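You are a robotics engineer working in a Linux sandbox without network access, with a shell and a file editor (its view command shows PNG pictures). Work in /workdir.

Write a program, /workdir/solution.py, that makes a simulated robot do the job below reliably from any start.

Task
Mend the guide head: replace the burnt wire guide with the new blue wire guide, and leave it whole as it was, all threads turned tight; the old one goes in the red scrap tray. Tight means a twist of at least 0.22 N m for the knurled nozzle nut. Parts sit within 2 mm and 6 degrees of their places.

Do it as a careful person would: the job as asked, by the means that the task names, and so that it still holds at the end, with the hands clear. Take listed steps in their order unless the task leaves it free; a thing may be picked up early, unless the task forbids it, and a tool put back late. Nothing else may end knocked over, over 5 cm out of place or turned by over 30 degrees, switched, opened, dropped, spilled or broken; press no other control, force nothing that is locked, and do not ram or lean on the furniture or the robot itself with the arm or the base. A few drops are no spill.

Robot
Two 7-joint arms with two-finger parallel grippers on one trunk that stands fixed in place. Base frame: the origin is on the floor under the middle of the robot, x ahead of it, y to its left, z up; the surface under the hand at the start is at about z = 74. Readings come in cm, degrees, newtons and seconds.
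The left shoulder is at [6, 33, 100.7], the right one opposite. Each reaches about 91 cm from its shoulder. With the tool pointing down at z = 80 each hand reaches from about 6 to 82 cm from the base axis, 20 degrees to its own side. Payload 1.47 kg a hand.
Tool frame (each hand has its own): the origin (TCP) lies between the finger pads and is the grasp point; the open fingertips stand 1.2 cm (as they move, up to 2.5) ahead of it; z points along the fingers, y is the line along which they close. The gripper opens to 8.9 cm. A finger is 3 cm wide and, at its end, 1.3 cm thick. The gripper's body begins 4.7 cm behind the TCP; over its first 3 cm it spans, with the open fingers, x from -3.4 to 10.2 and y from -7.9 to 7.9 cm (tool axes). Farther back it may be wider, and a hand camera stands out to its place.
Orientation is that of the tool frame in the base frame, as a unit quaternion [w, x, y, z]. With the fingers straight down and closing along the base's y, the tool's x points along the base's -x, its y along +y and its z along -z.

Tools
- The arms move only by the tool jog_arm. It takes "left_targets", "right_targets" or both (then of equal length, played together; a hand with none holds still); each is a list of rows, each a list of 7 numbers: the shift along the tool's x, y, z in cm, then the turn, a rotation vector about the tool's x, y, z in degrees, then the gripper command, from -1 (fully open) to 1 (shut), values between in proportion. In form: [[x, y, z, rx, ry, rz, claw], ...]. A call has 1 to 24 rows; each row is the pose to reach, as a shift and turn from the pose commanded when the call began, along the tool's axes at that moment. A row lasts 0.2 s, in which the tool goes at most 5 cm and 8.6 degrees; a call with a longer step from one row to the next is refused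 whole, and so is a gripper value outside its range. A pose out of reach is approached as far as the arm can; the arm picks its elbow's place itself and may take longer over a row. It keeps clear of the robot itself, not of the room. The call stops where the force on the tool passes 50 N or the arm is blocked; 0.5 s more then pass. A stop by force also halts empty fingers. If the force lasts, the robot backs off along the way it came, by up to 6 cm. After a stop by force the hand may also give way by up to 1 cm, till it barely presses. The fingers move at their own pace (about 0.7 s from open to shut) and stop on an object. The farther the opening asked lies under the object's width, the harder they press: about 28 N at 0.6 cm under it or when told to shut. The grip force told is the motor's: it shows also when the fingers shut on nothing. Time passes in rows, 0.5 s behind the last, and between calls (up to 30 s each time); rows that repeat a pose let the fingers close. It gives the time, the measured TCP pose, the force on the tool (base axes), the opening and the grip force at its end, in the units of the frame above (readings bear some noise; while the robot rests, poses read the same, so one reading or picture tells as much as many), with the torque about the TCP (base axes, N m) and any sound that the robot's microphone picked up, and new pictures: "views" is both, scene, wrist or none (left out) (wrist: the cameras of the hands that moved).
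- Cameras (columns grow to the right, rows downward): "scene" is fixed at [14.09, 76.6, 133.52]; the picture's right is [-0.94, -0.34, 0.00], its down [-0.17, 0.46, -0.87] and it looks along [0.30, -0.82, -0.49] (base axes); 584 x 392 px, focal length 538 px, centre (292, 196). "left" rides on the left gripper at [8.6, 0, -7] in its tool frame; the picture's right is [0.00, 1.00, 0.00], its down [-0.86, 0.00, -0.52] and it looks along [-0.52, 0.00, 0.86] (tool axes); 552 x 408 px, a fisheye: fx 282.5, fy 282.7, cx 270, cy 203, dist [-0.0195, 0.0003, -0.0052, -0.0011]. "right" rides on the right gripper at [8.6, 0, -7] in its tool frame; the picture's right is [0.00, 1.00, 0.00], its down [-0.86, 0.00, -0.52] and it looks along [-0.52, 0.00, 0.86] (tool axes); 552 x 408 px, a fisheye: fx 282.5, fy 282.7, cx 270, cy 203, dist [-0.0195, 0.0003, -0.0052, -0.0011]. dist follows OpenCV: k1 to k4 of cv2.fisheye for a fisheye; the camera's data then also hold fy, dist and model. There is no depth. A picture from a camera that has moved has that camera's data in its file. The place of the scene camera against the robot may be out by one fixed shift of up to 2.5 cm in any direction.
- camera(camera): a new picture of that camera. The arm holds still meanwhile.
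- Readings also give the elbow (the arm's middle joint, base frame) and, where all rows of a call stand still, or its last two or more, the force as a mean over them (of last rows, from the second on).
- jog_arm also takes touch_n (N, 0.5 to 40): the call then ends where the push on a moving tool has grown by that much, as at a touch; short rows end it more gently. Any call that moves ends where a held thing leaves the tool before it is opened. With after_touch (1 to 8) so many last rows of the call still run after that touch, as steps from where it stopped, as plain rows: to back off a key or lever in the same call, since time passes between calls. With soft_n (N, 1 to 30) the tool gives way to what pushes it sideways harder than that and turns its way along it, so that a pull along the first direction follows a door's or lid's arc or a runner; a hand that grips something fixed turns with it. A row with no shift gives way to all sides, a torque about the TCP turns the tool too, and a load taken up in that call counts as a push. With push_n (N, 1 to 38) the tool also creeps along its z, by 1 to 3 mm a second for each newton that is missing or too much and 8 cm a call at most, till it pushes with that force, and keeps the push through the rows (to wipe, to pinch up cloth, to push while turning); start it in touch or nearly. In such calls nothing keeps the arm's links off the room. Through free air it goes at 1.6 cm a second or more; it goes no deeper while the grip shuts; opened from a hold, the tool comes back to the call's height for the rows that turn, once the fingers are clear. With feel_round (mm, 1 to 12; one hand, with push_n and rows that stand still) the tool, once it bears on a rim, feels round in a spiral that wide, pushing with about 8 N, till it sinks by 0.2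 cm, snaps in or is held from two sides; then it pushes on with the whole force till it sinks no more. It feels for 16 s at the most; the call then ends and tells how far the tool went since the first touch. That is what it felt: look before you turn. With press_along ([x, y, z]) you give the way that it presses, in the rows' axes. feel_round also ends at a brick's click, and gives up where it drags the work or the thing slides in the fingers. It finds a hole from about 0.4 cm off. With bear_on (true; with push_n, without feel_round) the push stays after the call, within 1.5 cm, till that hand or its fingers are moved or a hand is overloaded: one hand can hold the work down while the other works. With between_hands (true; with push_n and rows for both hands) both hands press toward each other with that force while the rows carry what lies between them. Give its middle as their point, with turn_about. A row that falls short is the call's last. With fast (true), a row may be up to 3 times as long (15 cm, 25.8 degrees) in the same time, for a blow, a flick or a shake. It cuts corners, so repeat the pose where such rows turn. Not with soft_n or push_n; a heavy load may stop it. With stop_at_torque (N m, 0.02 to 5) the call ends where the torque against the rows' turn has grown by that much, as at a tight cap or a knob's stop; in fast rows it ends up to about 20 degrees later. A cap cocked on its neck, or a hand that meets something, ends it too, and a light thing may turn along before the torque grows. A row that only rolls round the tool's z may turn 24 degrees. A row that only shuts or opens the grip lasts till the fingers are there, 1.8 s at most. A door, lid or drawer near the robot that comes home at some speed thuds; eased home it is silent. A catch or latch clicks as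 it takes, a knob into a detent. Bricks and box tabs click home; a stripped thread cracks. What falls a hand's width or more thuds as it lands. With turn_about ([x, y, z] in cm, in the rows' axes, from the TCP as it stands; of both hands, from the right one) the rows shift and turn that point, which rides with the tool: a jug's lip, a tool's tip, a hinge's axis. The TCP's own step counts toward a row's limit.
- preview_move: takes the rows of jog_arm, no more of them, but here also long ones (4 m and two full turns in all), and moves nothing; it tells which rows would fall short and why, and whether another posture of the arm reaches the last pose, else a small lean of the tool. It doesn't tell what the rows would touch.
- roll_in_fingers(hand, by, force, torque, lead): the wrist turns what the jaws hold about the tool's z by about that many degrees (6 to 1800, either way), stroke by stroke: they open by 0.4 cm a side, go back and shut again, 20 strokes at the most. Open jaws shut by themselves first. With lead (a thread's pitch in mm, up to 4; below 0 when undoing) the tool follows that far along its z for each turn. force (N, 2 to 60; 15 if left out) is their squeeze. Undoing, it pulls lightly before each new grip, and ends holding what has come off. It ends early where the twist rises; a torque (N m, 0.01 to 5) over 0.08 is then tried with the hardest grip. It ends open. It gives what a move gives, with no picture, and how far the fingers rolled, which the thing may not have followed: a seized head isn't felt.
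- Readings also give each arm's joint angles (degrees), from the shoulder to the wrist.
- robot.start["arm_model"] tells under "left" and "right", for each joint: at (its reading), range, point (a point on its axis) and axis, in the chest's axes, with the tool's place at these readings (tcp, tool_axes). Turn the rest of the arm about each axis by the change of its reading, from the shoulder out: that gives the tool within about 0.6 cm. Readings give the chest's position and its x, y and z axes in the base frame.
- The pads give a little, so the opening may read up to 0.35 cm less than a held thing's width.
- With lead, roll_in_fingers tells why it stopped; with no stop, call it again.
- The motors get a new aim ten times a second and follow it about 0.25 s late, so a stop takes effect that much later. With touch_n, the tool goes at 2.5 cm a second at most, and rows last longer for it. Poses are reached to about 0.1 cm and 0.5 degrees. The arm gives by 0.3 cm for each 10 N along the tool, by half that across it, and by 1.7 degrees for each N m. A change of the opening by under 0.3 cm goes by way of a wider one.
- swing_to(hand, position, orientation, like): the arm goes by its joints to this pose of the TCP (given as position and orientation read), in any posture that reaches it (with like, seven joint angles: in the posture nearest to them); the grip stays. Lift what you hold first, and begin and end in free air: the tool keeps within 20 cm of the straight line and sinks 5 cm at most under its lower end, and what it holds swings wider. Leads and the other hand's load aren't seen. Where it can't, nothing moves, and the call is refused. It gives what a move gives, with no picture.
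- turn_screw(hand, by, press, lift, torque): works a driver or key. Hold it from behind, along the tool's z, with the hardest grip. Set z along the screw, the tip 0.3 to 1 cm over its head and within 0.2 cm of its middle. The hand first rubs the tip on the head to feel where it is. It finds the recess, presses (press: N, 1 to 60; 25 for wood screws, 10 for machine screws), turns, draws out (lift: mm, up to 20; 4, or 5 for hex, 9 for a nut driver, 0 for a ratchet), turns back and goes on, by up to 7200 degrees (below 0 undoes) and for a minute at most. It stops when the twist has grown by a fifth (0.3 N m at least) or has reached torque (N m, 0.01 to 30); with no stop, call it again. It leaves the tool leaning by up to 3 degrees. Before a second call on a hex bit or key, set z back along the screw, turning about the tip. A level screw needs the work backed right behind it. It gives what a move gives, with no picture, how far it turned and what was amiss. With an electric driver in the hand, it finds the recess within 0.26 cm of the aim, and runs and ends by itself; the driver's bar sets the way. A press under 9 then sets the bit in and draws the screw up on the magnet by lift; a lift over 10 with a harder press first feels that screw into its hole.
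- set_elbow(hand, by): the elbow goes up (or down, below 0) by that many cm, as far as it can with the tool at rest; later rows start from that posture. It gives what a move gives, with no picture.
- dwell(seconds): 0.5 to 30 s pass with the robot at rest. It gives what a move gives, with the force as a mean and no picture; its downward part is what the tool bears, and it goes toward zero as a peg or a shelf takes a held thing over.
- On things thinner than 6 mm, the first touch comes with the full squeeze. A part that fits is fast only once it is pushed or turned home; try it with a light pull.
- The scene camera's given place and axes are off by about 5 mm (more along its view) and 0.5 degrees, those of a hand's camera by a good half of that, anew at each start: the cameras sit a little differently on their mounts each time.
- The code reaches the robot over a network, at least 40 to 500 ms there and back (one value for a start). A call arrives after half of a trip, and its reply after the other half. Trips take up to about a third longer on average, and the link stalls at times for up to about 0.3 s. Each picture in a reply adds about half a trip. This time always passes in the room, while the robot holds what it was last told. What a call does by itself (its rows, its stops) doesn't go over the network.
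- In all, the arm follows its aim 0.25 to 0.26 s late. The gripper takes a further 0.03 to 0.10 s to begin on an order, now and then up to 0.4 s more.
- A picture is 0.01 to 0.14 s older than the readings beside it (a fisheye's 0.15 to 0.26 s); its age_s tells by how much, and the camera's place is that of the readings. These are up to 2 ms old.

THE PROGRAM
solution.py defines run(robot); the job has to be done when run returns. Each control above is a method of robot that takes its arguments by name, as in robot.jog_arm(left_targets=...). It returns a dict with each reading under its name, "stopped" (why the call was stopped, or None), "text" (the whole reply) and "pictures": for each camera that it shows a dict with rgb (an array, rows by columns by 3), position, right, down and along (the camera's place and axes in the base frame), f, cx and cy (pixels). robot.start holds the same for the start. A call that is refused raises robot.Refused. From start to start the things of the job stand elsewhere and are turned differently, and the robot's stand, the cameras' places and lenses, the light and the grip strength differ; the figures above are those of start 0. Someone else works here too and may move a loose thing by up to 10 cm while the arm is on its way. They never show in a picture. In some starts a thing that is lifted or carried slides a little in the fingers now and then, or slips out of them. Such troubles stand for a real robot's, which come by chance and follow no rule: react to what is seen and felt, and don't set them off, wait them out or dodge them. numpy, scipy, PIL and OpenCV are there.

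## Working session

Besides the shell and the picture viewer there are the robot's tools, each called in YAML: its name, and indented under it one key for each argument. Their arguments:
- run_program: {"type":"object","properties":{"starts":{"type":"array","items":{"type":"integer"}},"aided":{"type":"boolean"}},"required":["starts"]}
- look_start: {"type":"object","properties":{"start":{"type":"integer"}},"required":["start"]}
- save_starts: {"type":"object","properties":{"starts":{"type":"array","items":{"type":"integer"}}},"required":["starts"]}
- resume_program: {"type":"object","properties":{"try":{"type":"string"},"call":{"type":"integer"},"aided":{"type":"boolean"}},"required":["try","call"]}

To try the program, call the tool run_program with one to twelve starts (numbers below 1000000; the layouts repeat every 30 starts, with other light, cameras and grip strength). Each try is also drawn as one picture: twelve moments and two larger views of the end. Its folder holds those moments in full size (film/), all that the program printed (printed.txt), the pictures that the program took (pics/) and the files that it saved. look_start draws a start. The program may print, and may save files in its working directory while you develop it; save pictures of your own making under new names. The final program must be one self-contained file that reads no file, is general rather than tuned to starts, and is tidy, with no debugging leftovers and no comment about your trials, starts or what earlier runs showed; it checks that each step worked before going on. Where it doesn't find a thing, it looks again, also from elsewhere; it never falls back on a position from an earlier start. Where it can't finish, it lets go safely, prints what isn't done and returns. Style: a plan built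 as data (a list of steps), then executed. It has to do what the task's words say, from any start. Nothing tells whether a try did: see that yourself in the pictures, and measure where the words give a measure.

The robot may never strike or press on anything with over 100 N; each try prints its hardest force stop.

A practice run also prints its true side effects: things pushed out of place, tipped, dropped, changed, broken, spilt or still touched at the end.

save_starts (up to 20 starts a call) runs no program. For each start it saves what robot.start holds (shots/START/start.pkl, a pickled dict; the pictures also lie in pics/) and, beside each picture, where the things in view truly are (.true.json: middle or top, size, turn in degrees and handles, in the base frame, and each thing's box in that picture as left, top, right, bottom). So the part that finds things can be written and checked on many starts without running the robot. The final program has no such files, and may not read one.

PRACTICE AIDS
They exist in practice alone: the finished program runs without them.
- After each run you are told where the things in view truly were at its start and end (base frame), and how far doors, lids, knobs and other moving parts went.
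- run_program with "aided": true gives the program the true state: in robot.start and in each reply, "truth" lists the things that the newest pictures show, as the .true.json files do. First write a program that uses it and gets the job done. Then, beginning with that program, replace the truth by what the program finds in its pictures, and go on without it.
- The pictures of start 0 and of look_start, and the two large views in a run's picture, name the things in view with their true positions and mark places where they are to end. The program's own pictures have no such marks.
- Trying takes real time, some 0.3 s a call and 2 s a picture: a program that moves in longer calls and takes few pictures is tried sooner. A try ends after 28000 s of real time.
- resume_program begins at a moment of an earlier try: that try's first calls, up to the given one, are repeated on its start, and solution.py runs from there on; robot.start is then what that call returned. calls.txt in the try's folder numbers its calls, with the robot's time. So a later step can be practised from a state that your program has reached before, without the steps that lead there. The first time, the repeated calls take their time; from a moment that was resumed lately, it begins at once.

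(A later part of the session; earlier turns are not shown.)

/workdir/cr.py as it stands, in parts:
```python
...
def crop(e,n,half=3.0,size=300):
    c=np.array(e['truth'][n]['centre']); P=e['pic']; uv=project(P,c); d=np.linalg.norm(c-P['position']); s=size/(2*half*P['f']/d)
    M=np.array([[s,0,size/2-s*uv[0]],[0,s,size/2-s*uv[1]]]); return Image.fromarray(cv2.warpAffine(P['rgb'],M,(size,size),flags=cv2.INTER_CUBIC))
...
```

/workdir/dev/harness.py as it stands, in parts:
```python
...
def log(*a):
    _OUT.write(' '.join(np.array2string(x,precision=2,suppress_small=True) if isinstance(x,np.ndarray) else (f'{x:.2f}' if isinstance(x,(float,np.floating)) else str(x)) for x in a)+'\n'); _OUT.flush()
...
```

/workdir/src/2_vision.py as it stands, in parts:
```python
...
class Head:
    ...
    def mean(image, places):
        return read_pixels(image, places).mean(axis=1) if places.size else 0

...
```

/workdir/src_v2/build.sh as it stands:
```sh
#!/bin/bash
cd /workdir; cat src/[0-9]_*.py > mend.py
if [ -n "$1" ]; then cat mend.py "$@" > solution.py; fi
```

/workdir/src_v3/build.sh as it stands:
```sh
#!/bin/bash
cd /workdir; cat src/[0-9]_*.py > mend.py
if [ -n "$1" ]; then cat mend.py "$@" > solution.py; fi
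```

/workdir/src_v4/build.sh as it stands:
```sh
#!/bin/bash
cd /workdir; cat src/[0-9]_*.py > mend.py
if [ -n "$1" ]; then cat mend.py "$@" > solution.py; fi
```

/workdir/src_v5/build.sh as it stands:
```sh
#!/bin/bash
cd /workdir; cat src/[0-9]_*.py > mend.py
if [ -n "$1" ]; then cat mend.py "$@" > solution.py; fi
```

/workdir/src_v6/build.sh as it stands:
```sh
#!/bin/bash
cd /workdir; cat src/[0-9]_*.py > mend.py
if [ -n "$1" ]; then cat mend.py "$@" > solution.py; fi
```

```bash
cd /workdir; src/build.sh; rm -rf src_v6; cp -r src src_v6; cp mend.py mend_v6.py; cp mend.py solution.py; python -m pyflakes solution.py 2>&1 | head; python -c "import solution"; wc solution.py
```

```text
python3.13: No module named pyflakes
 1707  8970 78645 solution.py
```

run_program:
  starts: [320,321,322,323,324,325,326,327,328,329]

```text
start 320: the program ran to its end; ended at 1182 s after 648 calls; force stops 0; side effects: none; picture: runs/039_start320/film.png
truly, at the start (base frame, cm): blue wire guide middle [67.4, 3.3, 76.4], turned 34.0 degrees; jet nozzle middle [53.0, 8.0, 85.3], turned -90.0 degrees; knurled nozzle nut middle [53.0, 8.0, 83.3], turned -90.0 degrees; red scrap tray top [51.0, -9.0, 75.4], turned -90.0 degrees; guide head middle [53.0, 8.0, 78.9], turned -90.0 degrees; guide kit board middle [57.0, 8.0, 75.4], turned -90.0 degrees; red scrap tray middle [51.0, -9.0, 76.2], turned -90.0 degrees
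truly, at the end (base frame, cm): jet nozzle middle [53.0, 8.1, 85.3], turned -92.0 degrees; knurled nozzle nut middle [53.0, 8.0, 83.3], turned 109.0 degrees; burnt wire guide middle [50.9, -9.1, 76.8], turned -102.0 degrees; red scrap tray top [51.0, -9.0, 75.4], turned -90.0 degrees; guide head middle [53.0, 8.0, 78.9], turned -91.0 degrees; guide kit board middle [57.0, 8.0, 75.4], turned -90.0 degrees; red scrap tray middle [51.0, -9.0, 76.2], turned -90.0 degrees; guide head leaflet middle [89.5, 1.9, 87.3], turned -74.0 degrees; brown mailer left front ear middle [45.1, -59.9, 74.1], turned to -0.0 degrees (shut 90.0, open 0.0); blue parts case middle [49.0, -41.0, 74.8], turned -8.0 degrees; brown mailer front wall middle [45.0, -71.0, 74.1], turned to -0.0 degrees (shut 90.0, open 0.0); brown mailer left inner wall middle [53.1, -52.6, 74.1], turned to 0.0 degrees (shut 90.0, open 0.0)
truly, parts that move: brown mailer left front ear turns from 90 (shut) to 0 (open) degrees: -0 at the start, -0 to -0 on the way, -0 at the end; brown mailer front wall turns from 90 (shut) to 0 (open) degrees: -0 at the start, -0 to -0 on the way, -0 at the end; brown mailer left inner wall turns from 90 (shut) to 0 (open) degrees: 0 at the start, 0 to 0 on the way, 0 at the end; brown mailer left wall top turns from 90 (shut) to 0 (open) degrees: 0 at the start, 0 to 0 on the way, 0 at the end
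set aside retaining ring: the part left the fingers
fit retaining ring: the part left the fingers
The nut bears 0.32 N m.
Done: the new guide is in the head and the burnt one in the tray.

start 321: the program ran to its end; ended at 773 s after 465 calls; force stops 0; side effects: none; picture: runs/039_start321/film.png
truly, at the start (base frame, cm): blue wire guide middle [46.5, 11.2, 76.4], turned -23.0 degrees; jet nozzle middle [38.0, 18.0, 85.3], turned -90.0 degrees; knurled nozzle nut middle [38.0, 18.0, 83.3], turned -90.0 degrees; red scrap tray top [47.6, -4.9, 75.4], turned -134.0 degrees; guide head middle [38.0, 18.0, 78.9], turned -90.0 degrees; red scrap tray middle [47.6, -4.9, 76.2], turned -134.0 degrees; guide kit board middle [42.0, 18.0, 75.4], turned -90.0 degrees
truly, at the end (base frame, cm): jet nozzle middle [37.9, 18.0, 85.3], turned -91.0 degrees; knurled nozzle nut middle [37.9, 18.0, 83.3], turned 83.0 degrees; burnt wire guide middle [47.7, -5.1, 76.8], turned 13.0 degrees; red scrap tray top [47.6, -4.9, 75.4], turned -134.0 degrees; guide head middle [37.9, 18.0, 78.9], turned -91.0 degrees; guide kit board middle [42.0, 18.0, 75.4], turned -90.0 degrees; red scrap tray middle [47.6, -4.9, 76.2], turned -134.0 degrees; brown mailer left front ear middle [30.1, -50.0, 74.1], turned to -0.0 degrees (shut 90.0, open 0.0); brown mailer front wall middle [30.0, -61.0, 74.1], turned to -0.0 degrees (shut 90.0, open 0.0); brown mailer left outer wall middle [38.1, -49.0, 74.1], turned to -0.0 degrees (shut 90.0, open 0.0); brown mailer left wall top middle [38.1, -45.8, 74.1], turned to 0.0 degrees (shut 90.0, open 0.0); brown mailer middle [38.1, -61.0, 74.1], turned -90.0 degrees; brown mailer left inner wall middle [38.1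, -42.6, 74.1], turned to 0.0 degrees (shut 90.0, open 0.0); brown mailer left back ear middle [46.1, -50.0, 74.1], turned to 0.0 degrees (shut 90.0, open 0.0); brown mailer right front ear middle [30.1, -72.0, 74.1], turned to -0.0 degrees (shut 90.0, open 0.0); guide head leaflet middle [75.1, 6.2, 87.3], turned -104.0 degrees
truly, parts that move: brown mailer left front ear turns from 90 (shut) to 0 (open) degrees: -0 at the start, -0 to -0 on the way, -0 at the end; brown mailer front wall turns from 90 (shut) to 0 (open) degrees: -0 at the start, -0 to -0 on the way, -0 at the end; brown mailer left outer wall turns from 90 (shut) to 0 (open) degrees: -0 at the start, -0 to -0 on the way, -0 at the end; brown mailer left wall top turns from 90 (shut) to 0 (open) degrees: 0 at the start, 0 to 0 on the way, 0 at the end; brown mailer left inner wall turns from 90 (shut) to 0 (open) degrees: 0 at the start, 0 to 0 on the way, 0 at the end; brown mailer left back ear turns from 90 (shut) to 0 (open) degrees: 0 at the start, 0 to 0 on the way, 0 at the end; brown mailer right front ear turns from 90 (shut) to 0 (open) degrees: -0 at the start, -0 to -0 on the way, -0 at the end; brown mailer back wall turns from 90 (shut) to 0 (open) degrees: -0 at the start, -0 to -0 on the way, -0 at the end
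The nut bears 0.31 N m.
Done: the new guide is in the head and the burnt one in the tray.

start 322: the program ran to its end; ended at 900 s after 564 calls; force stops 0; side effects: none; picture: runs/039_start322/film.png
truly, at the start (base frame, cm): blue wire guide middle [55.9, -8.4, 76.4], turned -80.0 degrees; jet nozzle middle [38.0, 3.0, 85.3], turned -90.0 degrees; knurled nozzle nut middle [38.0, 3.0, 83.3], turned -90.0 degrees; red scrap tray top [45.5, -18.0, 75.4], turned -7.0 degrees; red scrap tray middle [45.5, -18.0, 76.2], turned -7.0 degrees; guide head middle [38.0, 3.0, 78.9], turned -90.0 degrees; guide kit board middle [42.0, 3.0, 75.4], turned -90.0 degrees; guide head leaflet middle [71.1, -4.7, 87.3], turned -92.0 degrees; red parts case middle [48.0, -45.5, 74.8], turned 7.0 degrees; blue parts case middle [34.0, -46.0, 74.8], turned -8.0 degrees
truly, at the end (base frame, cm): jet nozzle middle [38.1, 2.9, 85.3], turned -90.0 degrees; knurled nozzle nut middle [38.0, 3.0, 83.3], turned 62.0 degrees; burnt wire guide middle [45.6, -18.3, 76.8], turned -26.0 degrees; red scrap tray top [45.5, -18.0, 75.4], turned -7.0 degrees; guide head middle [38.0, 3.0, 78.9], turned -90.0 degrees; guide kit board middle [42.0, 3.0, 75.4], turned -90.0 degrees; red scrap tray middle [45.5, -18.0, 76.2], turned -7.0 degrees; blue parts case middle [34.0, -46.0, 74.8], turned -8.0 degrees; guide head leaflet middle [71.1, -4.7, 87.3], turned -92.0 degrees; brown mailer left inner wall middle [38.1, -57.6, 74.1], turned to 0.0 degrees (shut 90.0, open 0.0); brown mailer left front ear middle [30.1, -65.0, 74.1], turned to -0.0 degrees (shut 90.0, open 0.0); brown mailer left wall top middle [38.1, -60.7, 74.1], turned to 0.0 degrees (shut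 90.0, open 0.0); brown mailer left outer wall middle [38.1, -64.0, 74.1], turned to -0.0 degrees (shut 90.0, open 0.0); red parts case middle [48.0, -45.5, 74.8], turned 7.0 degrees; brown mailer left back ear middle [46.1, -64.9, 74.1], turned to 0.0 degrees (shut 90.0, open 0.0); brown mailer front wall middle [30.0, -76.0, 74.1], turned to -0.0 degrees (shut 90.0, open 0.0)
truly, parts that move: brown mailer left inner wall turns from 90 (shut) to 0 (open) degrees: 0 at the start, 0 to 0 on the way, 0 at the end; brown mailer left front ear turns from 90 (shut) to 0 (open) degrees: -0 at the start, -0 to -0 on the way, -0 at the end; brown mailer left wall top turns from 90 (shut) to 0 (open) degrees: 0 at the start, 0 to 0 on the way, 0 at the end; brown mailer left outer wall turns from 90 (shut) to 0 (open) degrees: -0 at the start, -0 to -0 on the way, -0 at the end; brown mailer left back ear turns from 90 (shut) to 0 (open) degrees: 0 at the start, 0 to 0 on the way, 0 at the end; brown mailer front wall turns from 90 (shut) to 0 (open) degrees: -0 at the start, -0 to -0 on the way, -0 at the end
fit retaining ring: the retaining ring does not go in
The nut bears 0.32 N m.
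Done: the new guide is in the head and the burnt one in the tray.

start 323: the program ran to its end; ended at 855 s after 528 calls; force stops 0; side effects: none; picture: runs/039_start323/film.png
truly, at the start (base frame, cm): blue wire guide middle [29.9, 9.6, 76.4], turned 15.0 degrees; jet nozzle middle [38.0, 8.0, 85.3], turned -90.0 degrees; knurled nozzle nut middle [38.0, 8.0, 83.3], turned -90.0 degrees; red scrap tray top [40.4, -10.4, 75.4], turned 80.0 degrees; guide head middle [38.0, 8.0, 78.9], turned -90.0 degrees; red scrap tray middle [40.4, -10.4, 76.2], turned 80.0 degrees; guide kit board middle [42.0, 8.0, 75.4], turned -90.0 degrees
truly, at the end (base frame, cm): jet nozzle middle [38.0, 8.0, 85.3], turned -123.0 degrees; knurled nozzle nut middle [38.0, 8.0, 83.3], turned 45.0 degrees; burnt wire guide middle [40.2, -10.5, 76.8], turned -119.0 degrees; red scrap tray top [40.4, -10.4, 75.4], turned 80.0 degrees; guide head middle [38.0, 8.0, 78.9], turned -90.0 degrees; guide kit board middle [42.0, 8.0, 75.4], turned -90.0 degrees; red scrap tray middle [40.4, -10.4, 76.2], turned 80.0 degrees; brown mailer left front ear middle [30.1, -60.0, 74.1], turned to -0.0 degrees (shut 90.0, open 0.0); blue parts case middle [34.0, -41.0, 74.8], turned -8.0 degrees; brown mailer left inner wall middle [38.1, -52.6, 74.1], turned to 0.0 degrees (shut 90.0, open 0.0); brown mailer left wall top middle [38.1, -55.7, 74.1], turned to 0.0 degrees (shut 90.0, open 0.0); brown mailer left outer wall middle [38.1, -59.0, 74.1], turned to -0.0 degrees (shut 90.0, open 0.0); brown mailer front wall middle [30.0, -71.0, 74.1], turned to -0.0 degrees (shut 90.0, open 0.0); brown mailer left back ear middle [46.1, -59.9, 74.1], turned to 0.0 degrees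 (shut 90.0, open 0.0); guide head leaflet middle [74.9, -5.4, 87.3], turned -74.0 degrees; brown mailer middle [38.1, -71.0, 74.1], turned -90.0 degrees
truly, parts that move: brown mailer left front ear turns from 90 (shut) to 0 (open) degrees: -0 at the start, -0 to -0 on the way, -0 at the end; brown mailer left inner wall turns from 90 (shut) to 0 (open) degrees: 0 at the start, 0 to 0 on the way, 0 at the end; brown mailer left wall top turns from 90 (shut) to 0 (open) degrees: 0 at the start, 0 to 0 on the way, 0 at the end; brown mailer left outer wall turns from 90 (shut) to 0 (open) degrees: -0 at the start, -0 to -0 on the way, -0 at the end; brown mailer front wall turns from 90 (shut) to 0 (open) degrees: -0 at the start, -0 to -0 on the way, -0 at the end; brown mailer left back ear turns from 90 (shut) to 0 (open) degrees: 0 at the start, 0 to 0 on the way, 0 at the end
set aside jet nozzle: the part left the fingers
The nut bears 0.30 N m.
Done: the new guide is in the head and the burnt one in the tray.

start 324: the program ran to its end; ended at 759 s after 489 calls; force stops 0; side effects: none; picture: runs/039_start324/film.png
truly, at the start (base frame, cm): blue wire guide middle [56.2, -1.0, 76.4], turned 102.0 degrees; jet nozzle middle [53.0, 8.0, 85.3], turned -90.0 degrees; knurled nozzle nut middle [53.0, 8.0, 83.3], turned -90.0 degrees; red scrap tray top [51.0, -9.0, 75.4], turned -90.0 degrees; red scrap tray middle [51.0, -9.0, 76.2], turned -90.0 degrees; guide head middle [53.0, 8.0, 78.9], turned -90.0 degrees; guide kit board middle [57.0, 8.0, 75.4], turned -90.0 degrees
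truly, at the end (base frame, cm): jet nozzle middle [53.0, 8.1, 85.3], turned -91.0 degrees; knurled nozzle nut middle [53.0, 8.1, 83.3], turned 102.0 degrees; burnt wire guide middle [51.2, -9.0, 76.8], turned -105.0 degrees; red scrap tray top [51.0, -9.0, 75.4], turned -90.0 degrees; guide head middle [53.0, 8.1, 78.9], turned -91.0 degrees; guide kit board middle [57.0, 8.0, 75.4], turned -90.0 degrees; red scrap tray middle [51.0, -9.0, 76.2], turned -90.0 degrees; guide head leaflet middle [87.9, 8.0, 87.3], turned -79.0 degrees; brown mailer left front ear middle [45.1, -59.9, 74.1], turned to -0.0 degrees (shut 90.0, open 0.0); blue parts case middle [49.0, -41.0, 74.8], turned -8.0 degrees; brown mailer front wall middle [45.0, -71.0, 74.1], turned to -0.0 degrees (shut 90.0, open 0.0); brown mailer left inner wall middle [53.1, -52.6, 74.1], turned to 0.0 degrees (shut 90.0, open 0.0)
truly, parts that move: brown mailer left front ear turns from 90 (shut) to 0 (open) degrees: -0 at the start, -0 to -0 on the way, -0 at the end; brown mailer front wall turns from 90 (shut) to 0 (open) degrees: -0 at the start, -0 to -0 on the way, -0 at the end; brown mailer left inner wall turns from 90 (shut) to 0 (open) degrees: 0 at the start, 0 to 0 on the way, 0 at the end
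The nut bears 0.35 N m.
Done: the new guide is in the head and the burnt one in the tray.

start 325: the program ran to its end; ended at 1046 s after 557 calls; force stops 0; side effects: none; picture: runs/039_start325/film.png
truly, at the start (base frame, cm): blue wire guide middle [48.5, 8.9, 76.4], turned 135.0 degrees; jet nozzle middle [33.0, 18.0, 85.3], turned -90.0 degrees; knurled nozzle nut middle [33.0, 18.0, 83.3], turned -90.0 degrees; red scrap tray top [37.3, 1.2, 75.4], turned -92.0 degrees; red scrap tray middle [37.3, 1.2, 76.2], turned -92.0 degrees; guide head middle [33.0, 18.0, 78.9], turned -90.0 degrees; guide head leaflet middle [72.7, 10.5, 87.3], turned -84.0 degrees; guide kit board middle [37.0, 18.0, 75.4], turned -90.0 degrees; red parts case middle [43.0, -30.5, 74.8], turned 7.0 degrees
truly, at the end (base frame, cm): jet nozzle middle [33.0, 18.0, 85.3], turned -93.0 degrees; knurled nozzle nut middle [33.0, 18.0, 83.3], turned -179.0 degrees; burnt wire guide middle [37.3, 1.1, 76.8], turned -108.0 degrees; red scrap tray top [37.3, 1.2, 75.4], turned -92.0 degrees; guide head middle [33.0, 18.0, 78.9], turned -91.0 degrees; guide kit board middle [37.0, 18.0, 75.4], turned -90.0 degrees; red scrap tray middle [37.3, 1.2, 76.2], turned -92.0 degrees; brown mailer left front ear middle [25.1, -50.0, 74.1], turned to -0.0 degrees (shut 90.0, open 0.0); brown mailer left outer wall middle [33.1, -49.0, 74.1], turned to -0.0 degrees (shut 90.0, open 0.0); brown mailer front wall middle [25.0, -61.0, 74.1], turned to -0.0 degrees (shut 90.0, open 0.0); brown mailer left wall top middle [33.1, -45.8, 74.1], turned to 0.0 degrees (shut 90.0, open 0.0); brown mailer middle [33.1, -61.0, 74.1], turned -90.0 degrees; brown mailer left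 inner wall middle [33.1, -42.6, 74.1], turned to 0.0 degrees (shut 90.0, open 0.0); brown mailer left back ear middle [41.1, -50.0, 74.1], turned to 0.0 degrees (shut 90.0, open 0.0); brown mailer back wall middle [41.3, -61.0, 74.1], turned to -0.0 degrees (shut 90.0, open 0.0); blue parts case middle [29.0, -31.0, 74.8], turned -8.0 degrees
truly, parts that move: brown mailer left front ear turns from 90 (shut) to 0 (open) degrees: -0 at the start, -0 to -0 on the way, -0 at the end; brown mailer left outer wall turns from 90 (shut) to 0 (open) degrees: -0 at the start, -0 to -0 on the way, -0 at the end; brown mailer front wall turns from 90 (shut) to 0 (open) degrees: -0 at the start, -0 to -0 on the way, -0 at the end; brown mailer left wall top turns from 90 (shut) to 0 (open) degrees: 0 at the start, 0 to 0 on the way, 0 at the end; brown mailer left inner wall turns from 90 (shut) to 0 (open) degrees: 0 at the start, 0 to 0 on the way, 0 at the end; brown mailer left back ear turns from 90 (shut) to 0 (open) degrees: 0 at the start, 0 to 0 on the way, 0 at the end; brown mailer back wall turns from 90 (shut) to 0 (open) degrees: -0 at the start, -0 to -0 on the way, -0 at the end; brown mailer right outer wall turns from 90 (shut) to 0 (open) degrees: -0 at the start, -0 to -0 on the way, -0 at the end
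fit nozzle nut: the nozzle nut is not where it was
The nut bears 0.30 N m.
Done: the new guide is in the head and the burnt one in the tray.

start 326: the program ran to its end; ended at 1142 s after 747 calls; force stops 0; side effects: none; picture: runs/039_start326/film.png
truly, at the start (base frame, cm): blue wire guide middle [41.1, -6.3, 76.4], turned 50.0 degrees; jet nozzle middle [33.0, 3.0, 85.3], turned -90.0 degrees; knurled nozzle nut middle [33.0, 3.0, 83.3], turned -90.0 degrees; red scrap tray top [51.7, -6.7, 75.4], turned 18.0 degrees; guide head middle [33.0, 3.0, 78.9], turned -90.0 degrees; red scrap tray middle [51.7, -6.7, 76.2], turned 18.0 degrees; guide kit board middle [37.0, 3.0, 75.4], turned -90.0 degrees
truly, at the end (base frame, cm): blue wire guide middle [33.0, 3.0, 82.8], turned 65.0 degrees; jet nozzle middle [33.0, 2.9, 85.3], turned -100.0 degrees; knurled nozzle nut middle [33.0, 3.0, 83.3], turned 145.0 degrees; burnt wire guide middle [51.8, -6.8, 76.8], turned -158.0 degrees; red scrap tray top [51.7, -6.7, 75.4], turned 18.0 degrees; guide head middle [33.0, 3.0, 78.9], turned -92.0 degrees; guide kit board middle [37.0, 3.0, 75.4], turned -90.0 degrees; red scrap tray middle [51.7, -6.7, 76.2], turned 18.0 degrees; guide head leaflet middle [72.1, 5.5, 87.3], turned -94.0 degrees
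The nut bears 0.32 N m.
Done: the new guide is in the head and the burnt one in the tray.

start 327: the program ran to its end; ended at 814 s after 479 calls; force stops 0; side effects: none; picture: runs/039_start327/film.png
truly, at the start (base frame, cm): blue wire guide middle [54.0, -10.7, 76.4], turned 76.0 degrees; jet nozzle middle [38.0, -2.0, 85.3], turned -90.0 degrees; knurled nozzle nut middle [38.0, -2.0, 83.3], turned -90.0 degrees; red scrap tray top [51.5, -25.0, 75.4], turned -136.0 degrees; guide head middle [38.0, -2.0, 78.9], turned -90.0 degrees; guide kit board middle [42.0, -2.0, 75.4], turned -90.0 degrees; red scrap tray middle [51.5, -25.0, 76.2], turned -136.0 degrees; blue parts case middle [34.0, -51.0, 74.8], turned -8.0 degrees; red parts case middle [48.0, -50.5, 74.8], turned 7.0 degrees
truly, at the end (base frame, cm): jet nozzle middle [38.0, -1.9, 85.3], turned -90.0 degrees; knurled nozzle nut middle [38.0, -2.0, 83.3], turned 91.0 degrees; burnt wire guide middle [51.8, -24.9, 76.8], turned 41.0 degrees; red scrap tray top [51.5, -25.0, 75.4], turned -136.0 degrees; guide head middle [38.0, -2.0, 78.9], turned -90.0 degrees; guide kit board middle [42.0, -2.0, 75.4], turned -90.0 degrees; red scrap tray middle [51.5, -25.0, 76.2], turned -136.0 degrees; blue parts case middle [34.0, -51.0, 74.8], turned -8.0 degrees; brown mailer left inner wall middle [38.1, -62.6, 74.1], turned to 0.0 degrees (shut 90.0, open 0.0); brown mailer left wall top middle [38.1, -65.7, 74.1], turned to 0.0 degrees (shut 90.0, open 0.0); brown mailer left front ear middle [30.1, -70.0, 74.1], turned to -0.0 degrees (shut 90.0, open 0.0); brown mailer left outer wall middle [38.1, -69.0, 74.1], turned to -0.0 degrees (shut 90.0, open 0.0); red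 parts case middle [48.0, -50.5, 74.8], turned 7.0 degrees; brown mailer left back ear middle [46.1, -69.9, 74.1], turned to 0.0 degrees (shut 90.0, open 0.0)
truly, parts that move: brown mailer left inner wall turns from 90 (shut) to 0 (open) degrees: 0 at the start, 0 to 0 on the way, 0 at the end; brown mailer left wall top turns from 90 (shut) to 0 (open) degrees: 0 at the start, 0 to 0 on the way, 0 at the end; brown mailer left front ear turns from 90 (shut) to 0 (open) degrees: -0 at the start, -0 to -0 on the way, -0 at the end; brown mailer left outer wall turns from 90 (shut) to 0 (open) degrees: -0 at the start, -0 to -0 on the way, -0 at the end; brown mailer left back ear turns from 90 (shut) to 0 (open) degrees: 0 at the start, 0 to 0 on the way, 0 at the end
The nut bears 0.32 N m.
Done: the new guide is in the head and the burnt one in the tray.

start 328: the program ran to its end; ended at 807 s after 526 calls; force stops 0; side effects: none; picture: runs/039_start328/film.png
truly, at the start (base frame, cm): blue wire guide middle [41.5, -5.4, 76.4], turned -84.0 degrees; jet nozzle middle [33.0, -2.0, 85.3], turned -90.0 degrees; knurled nozzle nut middle [33.0, -2.0, 83.3], turned -90.0 degrees; red scrap tray top [53.9, -16.7, 75.1], turned -77.0 degrees; red scrap tray middle [54.1, -16.7, 76.0], turned -77.0 degrees; guide head middle [33.0, -2.0, 78.9], turned -90.0 degrees; guide kit board middle [37.0, -2.0, 75.4], turned -90.0 degrees; guide head leaflet middle [70.8, -14.2, 87.3], turned -88.0 degrees; red parts case middle [43.0, -50.5, 74.8], turned 7.0 degrees; blue parts case middle [29.0, -51.0, 74.8], turned -8.0 degrees
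truly, at the end (base frame, cm): jet nozzle middle [33.0, -1.9, 85.3], turned -91.0 degrees; knurled nozzle nut middle [33.0, -1.9, 83.3], turned 101.0 degrees; burnt wire guide middle [54.8, -16.6, 76.5], turned -74.0 degrees; red scrap tray top [54.1, -16.7, 75.1], turned -78.0 degrees; guide head middle [33.0, -1.9, 78.9], turned -90.0 degrees; guide kit board middle [37.0, -2.0, 75.4], turned -90.0 degrees; red scrap tray middle [54.2, -16.7, 75.9], turned -78.0 degrees; blue parts case middle [29.0, -51.0, 74.8], turned -8.0 degrees; brown mailer left inner wall middle [33.1, -62.6, 74.1], turned to 0.0 degrees (shut 90.0, open 0.0); brown mailer left wall top middle [33.1, -65.8, 74.1], turned to 0.0 degrees (shut 90.0, open 0.0); red parts case middle [43.0, -50.5, 74.8], turned 7.0 degrees; brown mailer left front ear middle [25.1, -70.0, 74.1], turned to -0.0 degrees (shut 90.0, open 0.0); brown mailer left outer wall middle [33.1, -69.0, 74.1], turned to -0.0 degrees (shut 90.0, open 0.0); guide head leaflet middle [70.8, -14.2, 87.3], turned -88.0 degrees; brown mailer left back ear middle [41.1, -69.9, 74.1], turned to 0.0 degrees (shut 90.0, open 0.0)
truly, parts that move: brown mailer left inner wall turns from 90 (shut) to 0 (open) degrees: 0 at the start, 0 to 0 on the way, 0 at the end; brown mailer left wall top turns from 90 (shut) to 0 (open) degrees: 0 at the start, 0 to 0 on the way, 0 at the end; brown mailer left front ear turns from 90 (shut) to 0 (open) degrees: -0 at the start, -0 to -0 on the way, -0 at the end; brown mailer left outer wall turns from 90 (shut) to 0 (open) degrees: -0 at the start, -0 to -0 on the way, -0 at the end; brown mailer left back ear turns from 90 (shut) to 0 (open) degrees: 0 at the start, 0 to 0 on the way, 0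 at the end
The nut bears 0.32 N m.
Done: the new guide is in the head and the burnt one in the tray.

start 329: the program ran to its end; ended at 826 s after 526 calls; force stops 0; side effects: none; picture: runs/039_start329/film.png
truly, at the start (base frame, cm): blue wire guide middle [52.7, 5.4, 76.4], turned -77.0 degrees; jet nozzle middle [38.0, 18.0, 85.3], turned -90.0 degrees; knurled nozzle nut middle [38.0, 18.0, 83.3], turned -90.0 degrees; red scrap tray top [36.0, 1.0, 75.4], turned -90.0 degrees; red scrap tray middle [36.0, 1.0, 76.2], turned -90.0 degrees; guide head middle [38.0, 18.0, 78.9], turned -90.0 degrees; guide kit board middle [42.0, 18.0, 75.4], turned -90.0 degrees; blue parts case middle [34.0, -31.0, 74.8], turned -8.0 degrees; red parts case middle [48.0, -30.5, 74.8], turned 7.0 degrees
truly, at the end (base frame, cm): jet nozzle middle [38.0, 18.0, 85.3], turned -93.0 degrees; knurled nozzle nut middle [38.0, 18.0, 83.3], turned 83.0 degrees; burnt wire guide middle [36.0, 0.0, 76.8], turned 73.0 degrees; red scrap tray top [36.0, 0.4, 75.4], turned -92.0 degrees; guide head middle [38.0, 18.0, 78.9], turned -90.0 degrees; guide kit board middle [42.0, 18.0, 75.4], turned -90.0 degrees; red scrap tray middle [36.0, 0.4, 76.2], turned -92.0 degrees; brown mailer left front ear middle [30.1, -50.0, 74.1], turned to -0.0 degrees (shut 90.0, open 0.0); brown mailer front wall middle [30.0, -61.0, 74.1], turned to -0.0 degrees (shut 90.0, open 0.0); brown mailer left outer wall middle [38.1, -49.0, 74.1], turned to -0.0 degrees (shut 90.0, open 0.0); brown mailer left wall top middle [38.1, -45.8, 74.1], turned to 0.0 degrees (shut 90.0, open 0.0); brown mailer middle [38.1, -61.0, 74.1], turned -90.0 degrees; brown mailer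 left inner wall middle [38.1, -42.6, 74.1], turned to 0.0 degrees (shut 90.0, open 0.0); brown mailer left back ear middle [46.1, -50.0, 74.1], turned to 0.0 degrees (shut 90.0, open 0.0); brown mailer right front ear middle [30.1, -72.0, 74.1], turned to -0.0 degrees (shut 90.0, open 0.0); blue parts case middle [34.0, -31.0, 74.8], turned -8.0 degrees
truly, parts that move: brown mailer left front ear turns from 90 (shut) to 0 (open) degrees: -0 at the start, -0 to -0 on the way, -0 at the end; brown mailer front wall turns from 90 (shut) to 0 (open) degrees: -0 at the start, -0 to -0 on the way, -0 at the end; brown mailer left outer wall turns from 90 (shut) to 0 (open) degrees: -0 at the start, -0 to -0 on the way, -0 at the end; brown mailer left wall top turns from 90 (shut) to 0 (open) degrees: 0 at the start, 0 to 0 on the way, 0 at the end; brown mailer left inner wall turns from 90 (shut) to 0 (open) degrees: 0 at the start, 0 to 0 on the way, 0 at the end; brown mailer left back ear turns from 90 (shut) to 0 (open) degrees: 0 at the start, 0 to 0 on the way, 0 at the end; brown mailer right front ear turns from 90 (shut) to 0 (open) degrees: -0 at the start, -0 to -0 on the way, -0 at the end; brown mailer back wall turns from 90 (shut) to 0 (open) degrees: -0 at the start, -0 to -0 on the way, -0 at the end
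scrap burnt wire guide: the part left the fingers
The nut bears 0.35 N m.
Done: the new guide is in the head and the burnt one in the tray.
```

```bash
cd /workdir; ls runs/039_start322 runs/039_start322/pics | head -30; ls runs/039_start322/pics | wc -l; sed -n '1,12p' runs/039_start322/calls.txt | cut -c1-200; for s in 322 326; do echo == $s; ls runs/039_start$s/pics | grep png | tr '\n' ' '; done
```

```text
runs/039_start322:
calls.txt
film
film.png
pics
printed.txt
solution.py

runs/039_start322/pics:
000_left.json
000_left.png
000_right.json
000_right.png
000_scene.json
000_scene.png
004_left.json
004_left.png
006_left.json
006_left.png
009_left.json
009_left.png
011_left.json
011_left.png
014_left.json
014_left.png
016_left.json
016_left.png
019_left.json
019_left.png
022_left.json
124
1 3.4 s jog_arm
2 5.4 s jog_arm
3 6.1 s jog_arm
4 7.6 s jog_arm
5 8.4 s jog_arm
6 11.4 s jog_arm
7 12.1 s jog_arm
8 15.3 s jog_arm
9 16.0 s jog_arm
10 19.0 s jog_arm
11 19.8 s jog_arm
12 23.4 s jog_arm
== 322
000_left.png 000_right.png 000_scene.png 004_left.png 006_left.png 009_left.png 011_left.png 014_left.png 016_left.png 019_left.png 022_left.png 028_left.png 034_left.png 039_left.png 054_left.png 059_left.png 139_left.png 143_left.png 172_left.png 175_left.png 200_left.png 204_left.png 217_left.png 225_left.png 232_left.png 236_left.png 250_left.png 255_left.png 263_left.png 268_left.png 274_left.png 277_left.png 291_left.png 296_left.png 305_left.png 307_left.png 323_left.png 327_left.png 331_left.png 338_left.png 340_left.png 342_left.png 344_left.png 346_left.png 354_left.png 357_left.png 366_left.png 376_left.png 384_left.png 388_left.png 396_left.png 400_left.png 413_left.png 422_left.png 430_left.png 434_left.png 440_left.png 444_left.png 456_left.png 464_left.png 473_left.png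 614_left.png == 326
000_left.png 000_right.png 000_scene.png 004_right.png 006_right.png 009_right.png 011_right.png 014_right.png 016_right.png 019_right.png 022_right.png 028_right.png 033_right.png 038_right.png 049_right.png 053_right.png 136_right.png 140_right.png 166_right.png 169_right.png 193_right.png 196_right.png 207_right.png 215_right.png 222_right.png 225_right.png 239_right.png 249_right.png 257_right.png 260_right.png 264_right.png 271_right.png 277_right.png 289_right.png 298_right.png 307_right.png 311_right.png 317_right.png 320_right.png 334_right.png 341_right.png 350_right.png 354_right.png 361_right.png 365_right.png 375_right.png 383_right.png 387_right.png 801_right.png 
```

```bash
cd /workdir; cat > mp.py <<'E'
import sys,glob
from PIL import Image,ImageDraw
def m(files,out,box=(150,150,400,408),cols=5,s=1):
    w,h=int((box[2]-box[0])*s),int((box[3]-box[1])*s); rows=(len(files)+cols-1)//cols
    im=Image.new('RGB',(cols*w,rows*h))
    for i,f in enumerate(files):
        t=Image.open(f).convert('RGB').crop(box).resize((w,h),Image.BICUBIC); ImageDraw.Draw(t).text((3,3),f.split('/')[1][9:]+' '+f.split('/')[-1][:-4],fill=(255,255,0)); im.paste(t,(i%cols*w,i//cols*h))
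    im.save(out)
if __name__=='__main__':
    d=sys.argv[1]; m([glob.glob(f'runs/{d}/pics/{int(n):03d}_*.png')[0] for n in sys.argv[2:]],'o.png')
E
python mp.py 039_start322 296 305 307 323 327 331 338 340 342 344 346 354 357 366 376 384 388 396 400 413; sed -n '305,345p' runs/039_start322/calls.txt | tr '\n' ';'
```

```text
305 555.8 s jog_arm;306 560.8 s jog_arm;307 563.6 s jog_arm;308 564.5 s jog_arm;309 565.3 s jog_arm;310 566.4 s jog_arm;311 571.1 s jog_arm;312 571.9 s jog_arm;313 573.0 s jog_arm;314 574.1 s jog_arm;315 575.1 s jog_arm;316 577.5 s jog_arm;317 579.0 s jog_arm;318 582.2 s jog_arm;319 582.9 s jog_arm;320 583.9 s jog_arm;321 584.6 s jog_arm;322 585.9 s jog_arm;323 587.0 s jog_arm;324 588.4 s jog_arm;325 589.3 s jog_arm;326 590.3 s jog_arm;327 591.2 s jog_arm;328 592.2 s jog_arm;329 593.1 s jog_arm;330 593.9 s jog_arm;331 595.4 s jog_arm;332 596.3 s jog_arm;333 597.3 s jog_arm;334 598.2 s jog_arm;335 599.2 s jog_arm;336 600.1 s jog_arm;337 605.0 s jog_arm;338 605.7 s jog_arm;339 606.8 s jog_arm;340 609.1 s jog_arm;341 610.1 s jog_arm;342 610.9 s jog_arm;343 612.7 s jog_arm;344 613.6 s jog_arm;345 618.8 s jog_arm;
```

View /workdir/o.png

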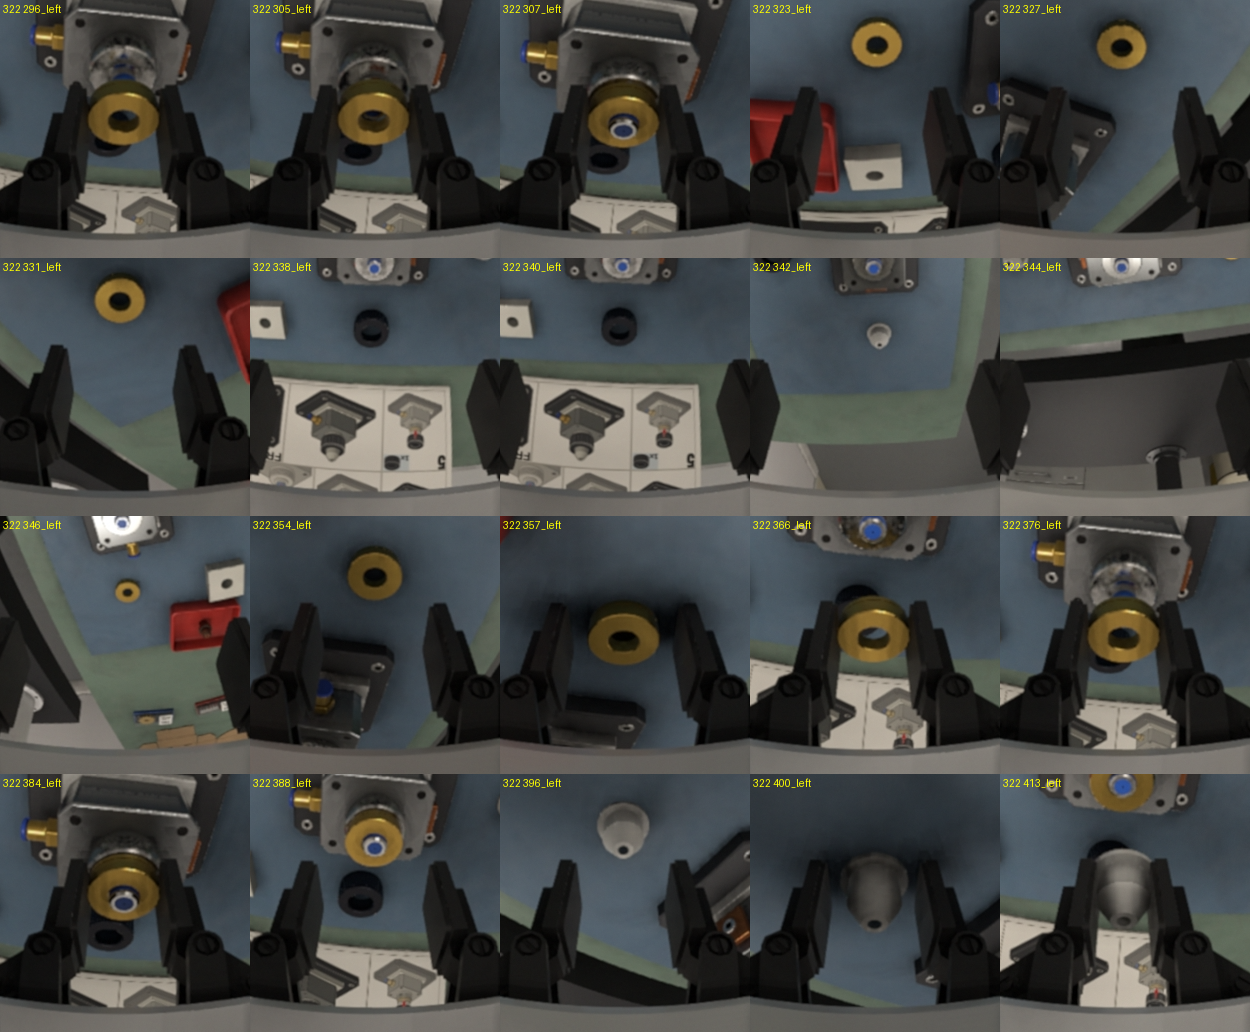

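```bash
cd /workdir; cat > chk.py <<'E'
import sys,glob,json
import numpy as np
from mp import m
from PIL import Image
run=sys.argv[1]; A=[];B=[]
for d in sorted(glob.glob(f'runs/{run}_start*')):
    F=sorted((f for f in glob.glob(d+'/pics/*.png') if '/000_' not in f),key=lambda f:int(f.split('/')[-1].split('_')[0]))
    def brass(f):
        a=np.asarray(Image.open(f).convert('RGB').crop((245,185,300,255)),float)+4
        return ((np.log(a[...,2]/a[...,1])<-0.35)&(a[...,0]>a[...,1])).mean()>0.3 and (np.log(a[...,2]/a[...,0])>0.5).mean()>0.008
    A.append(next((f for f in F[::-1] if brass(f)),F[-13])); B.append(F[-1])
m(A+B,'o.png',box=(190,130,350,300),cols=5,s=1.5)
E
python chk.py 039
```

```text
(no output)
```

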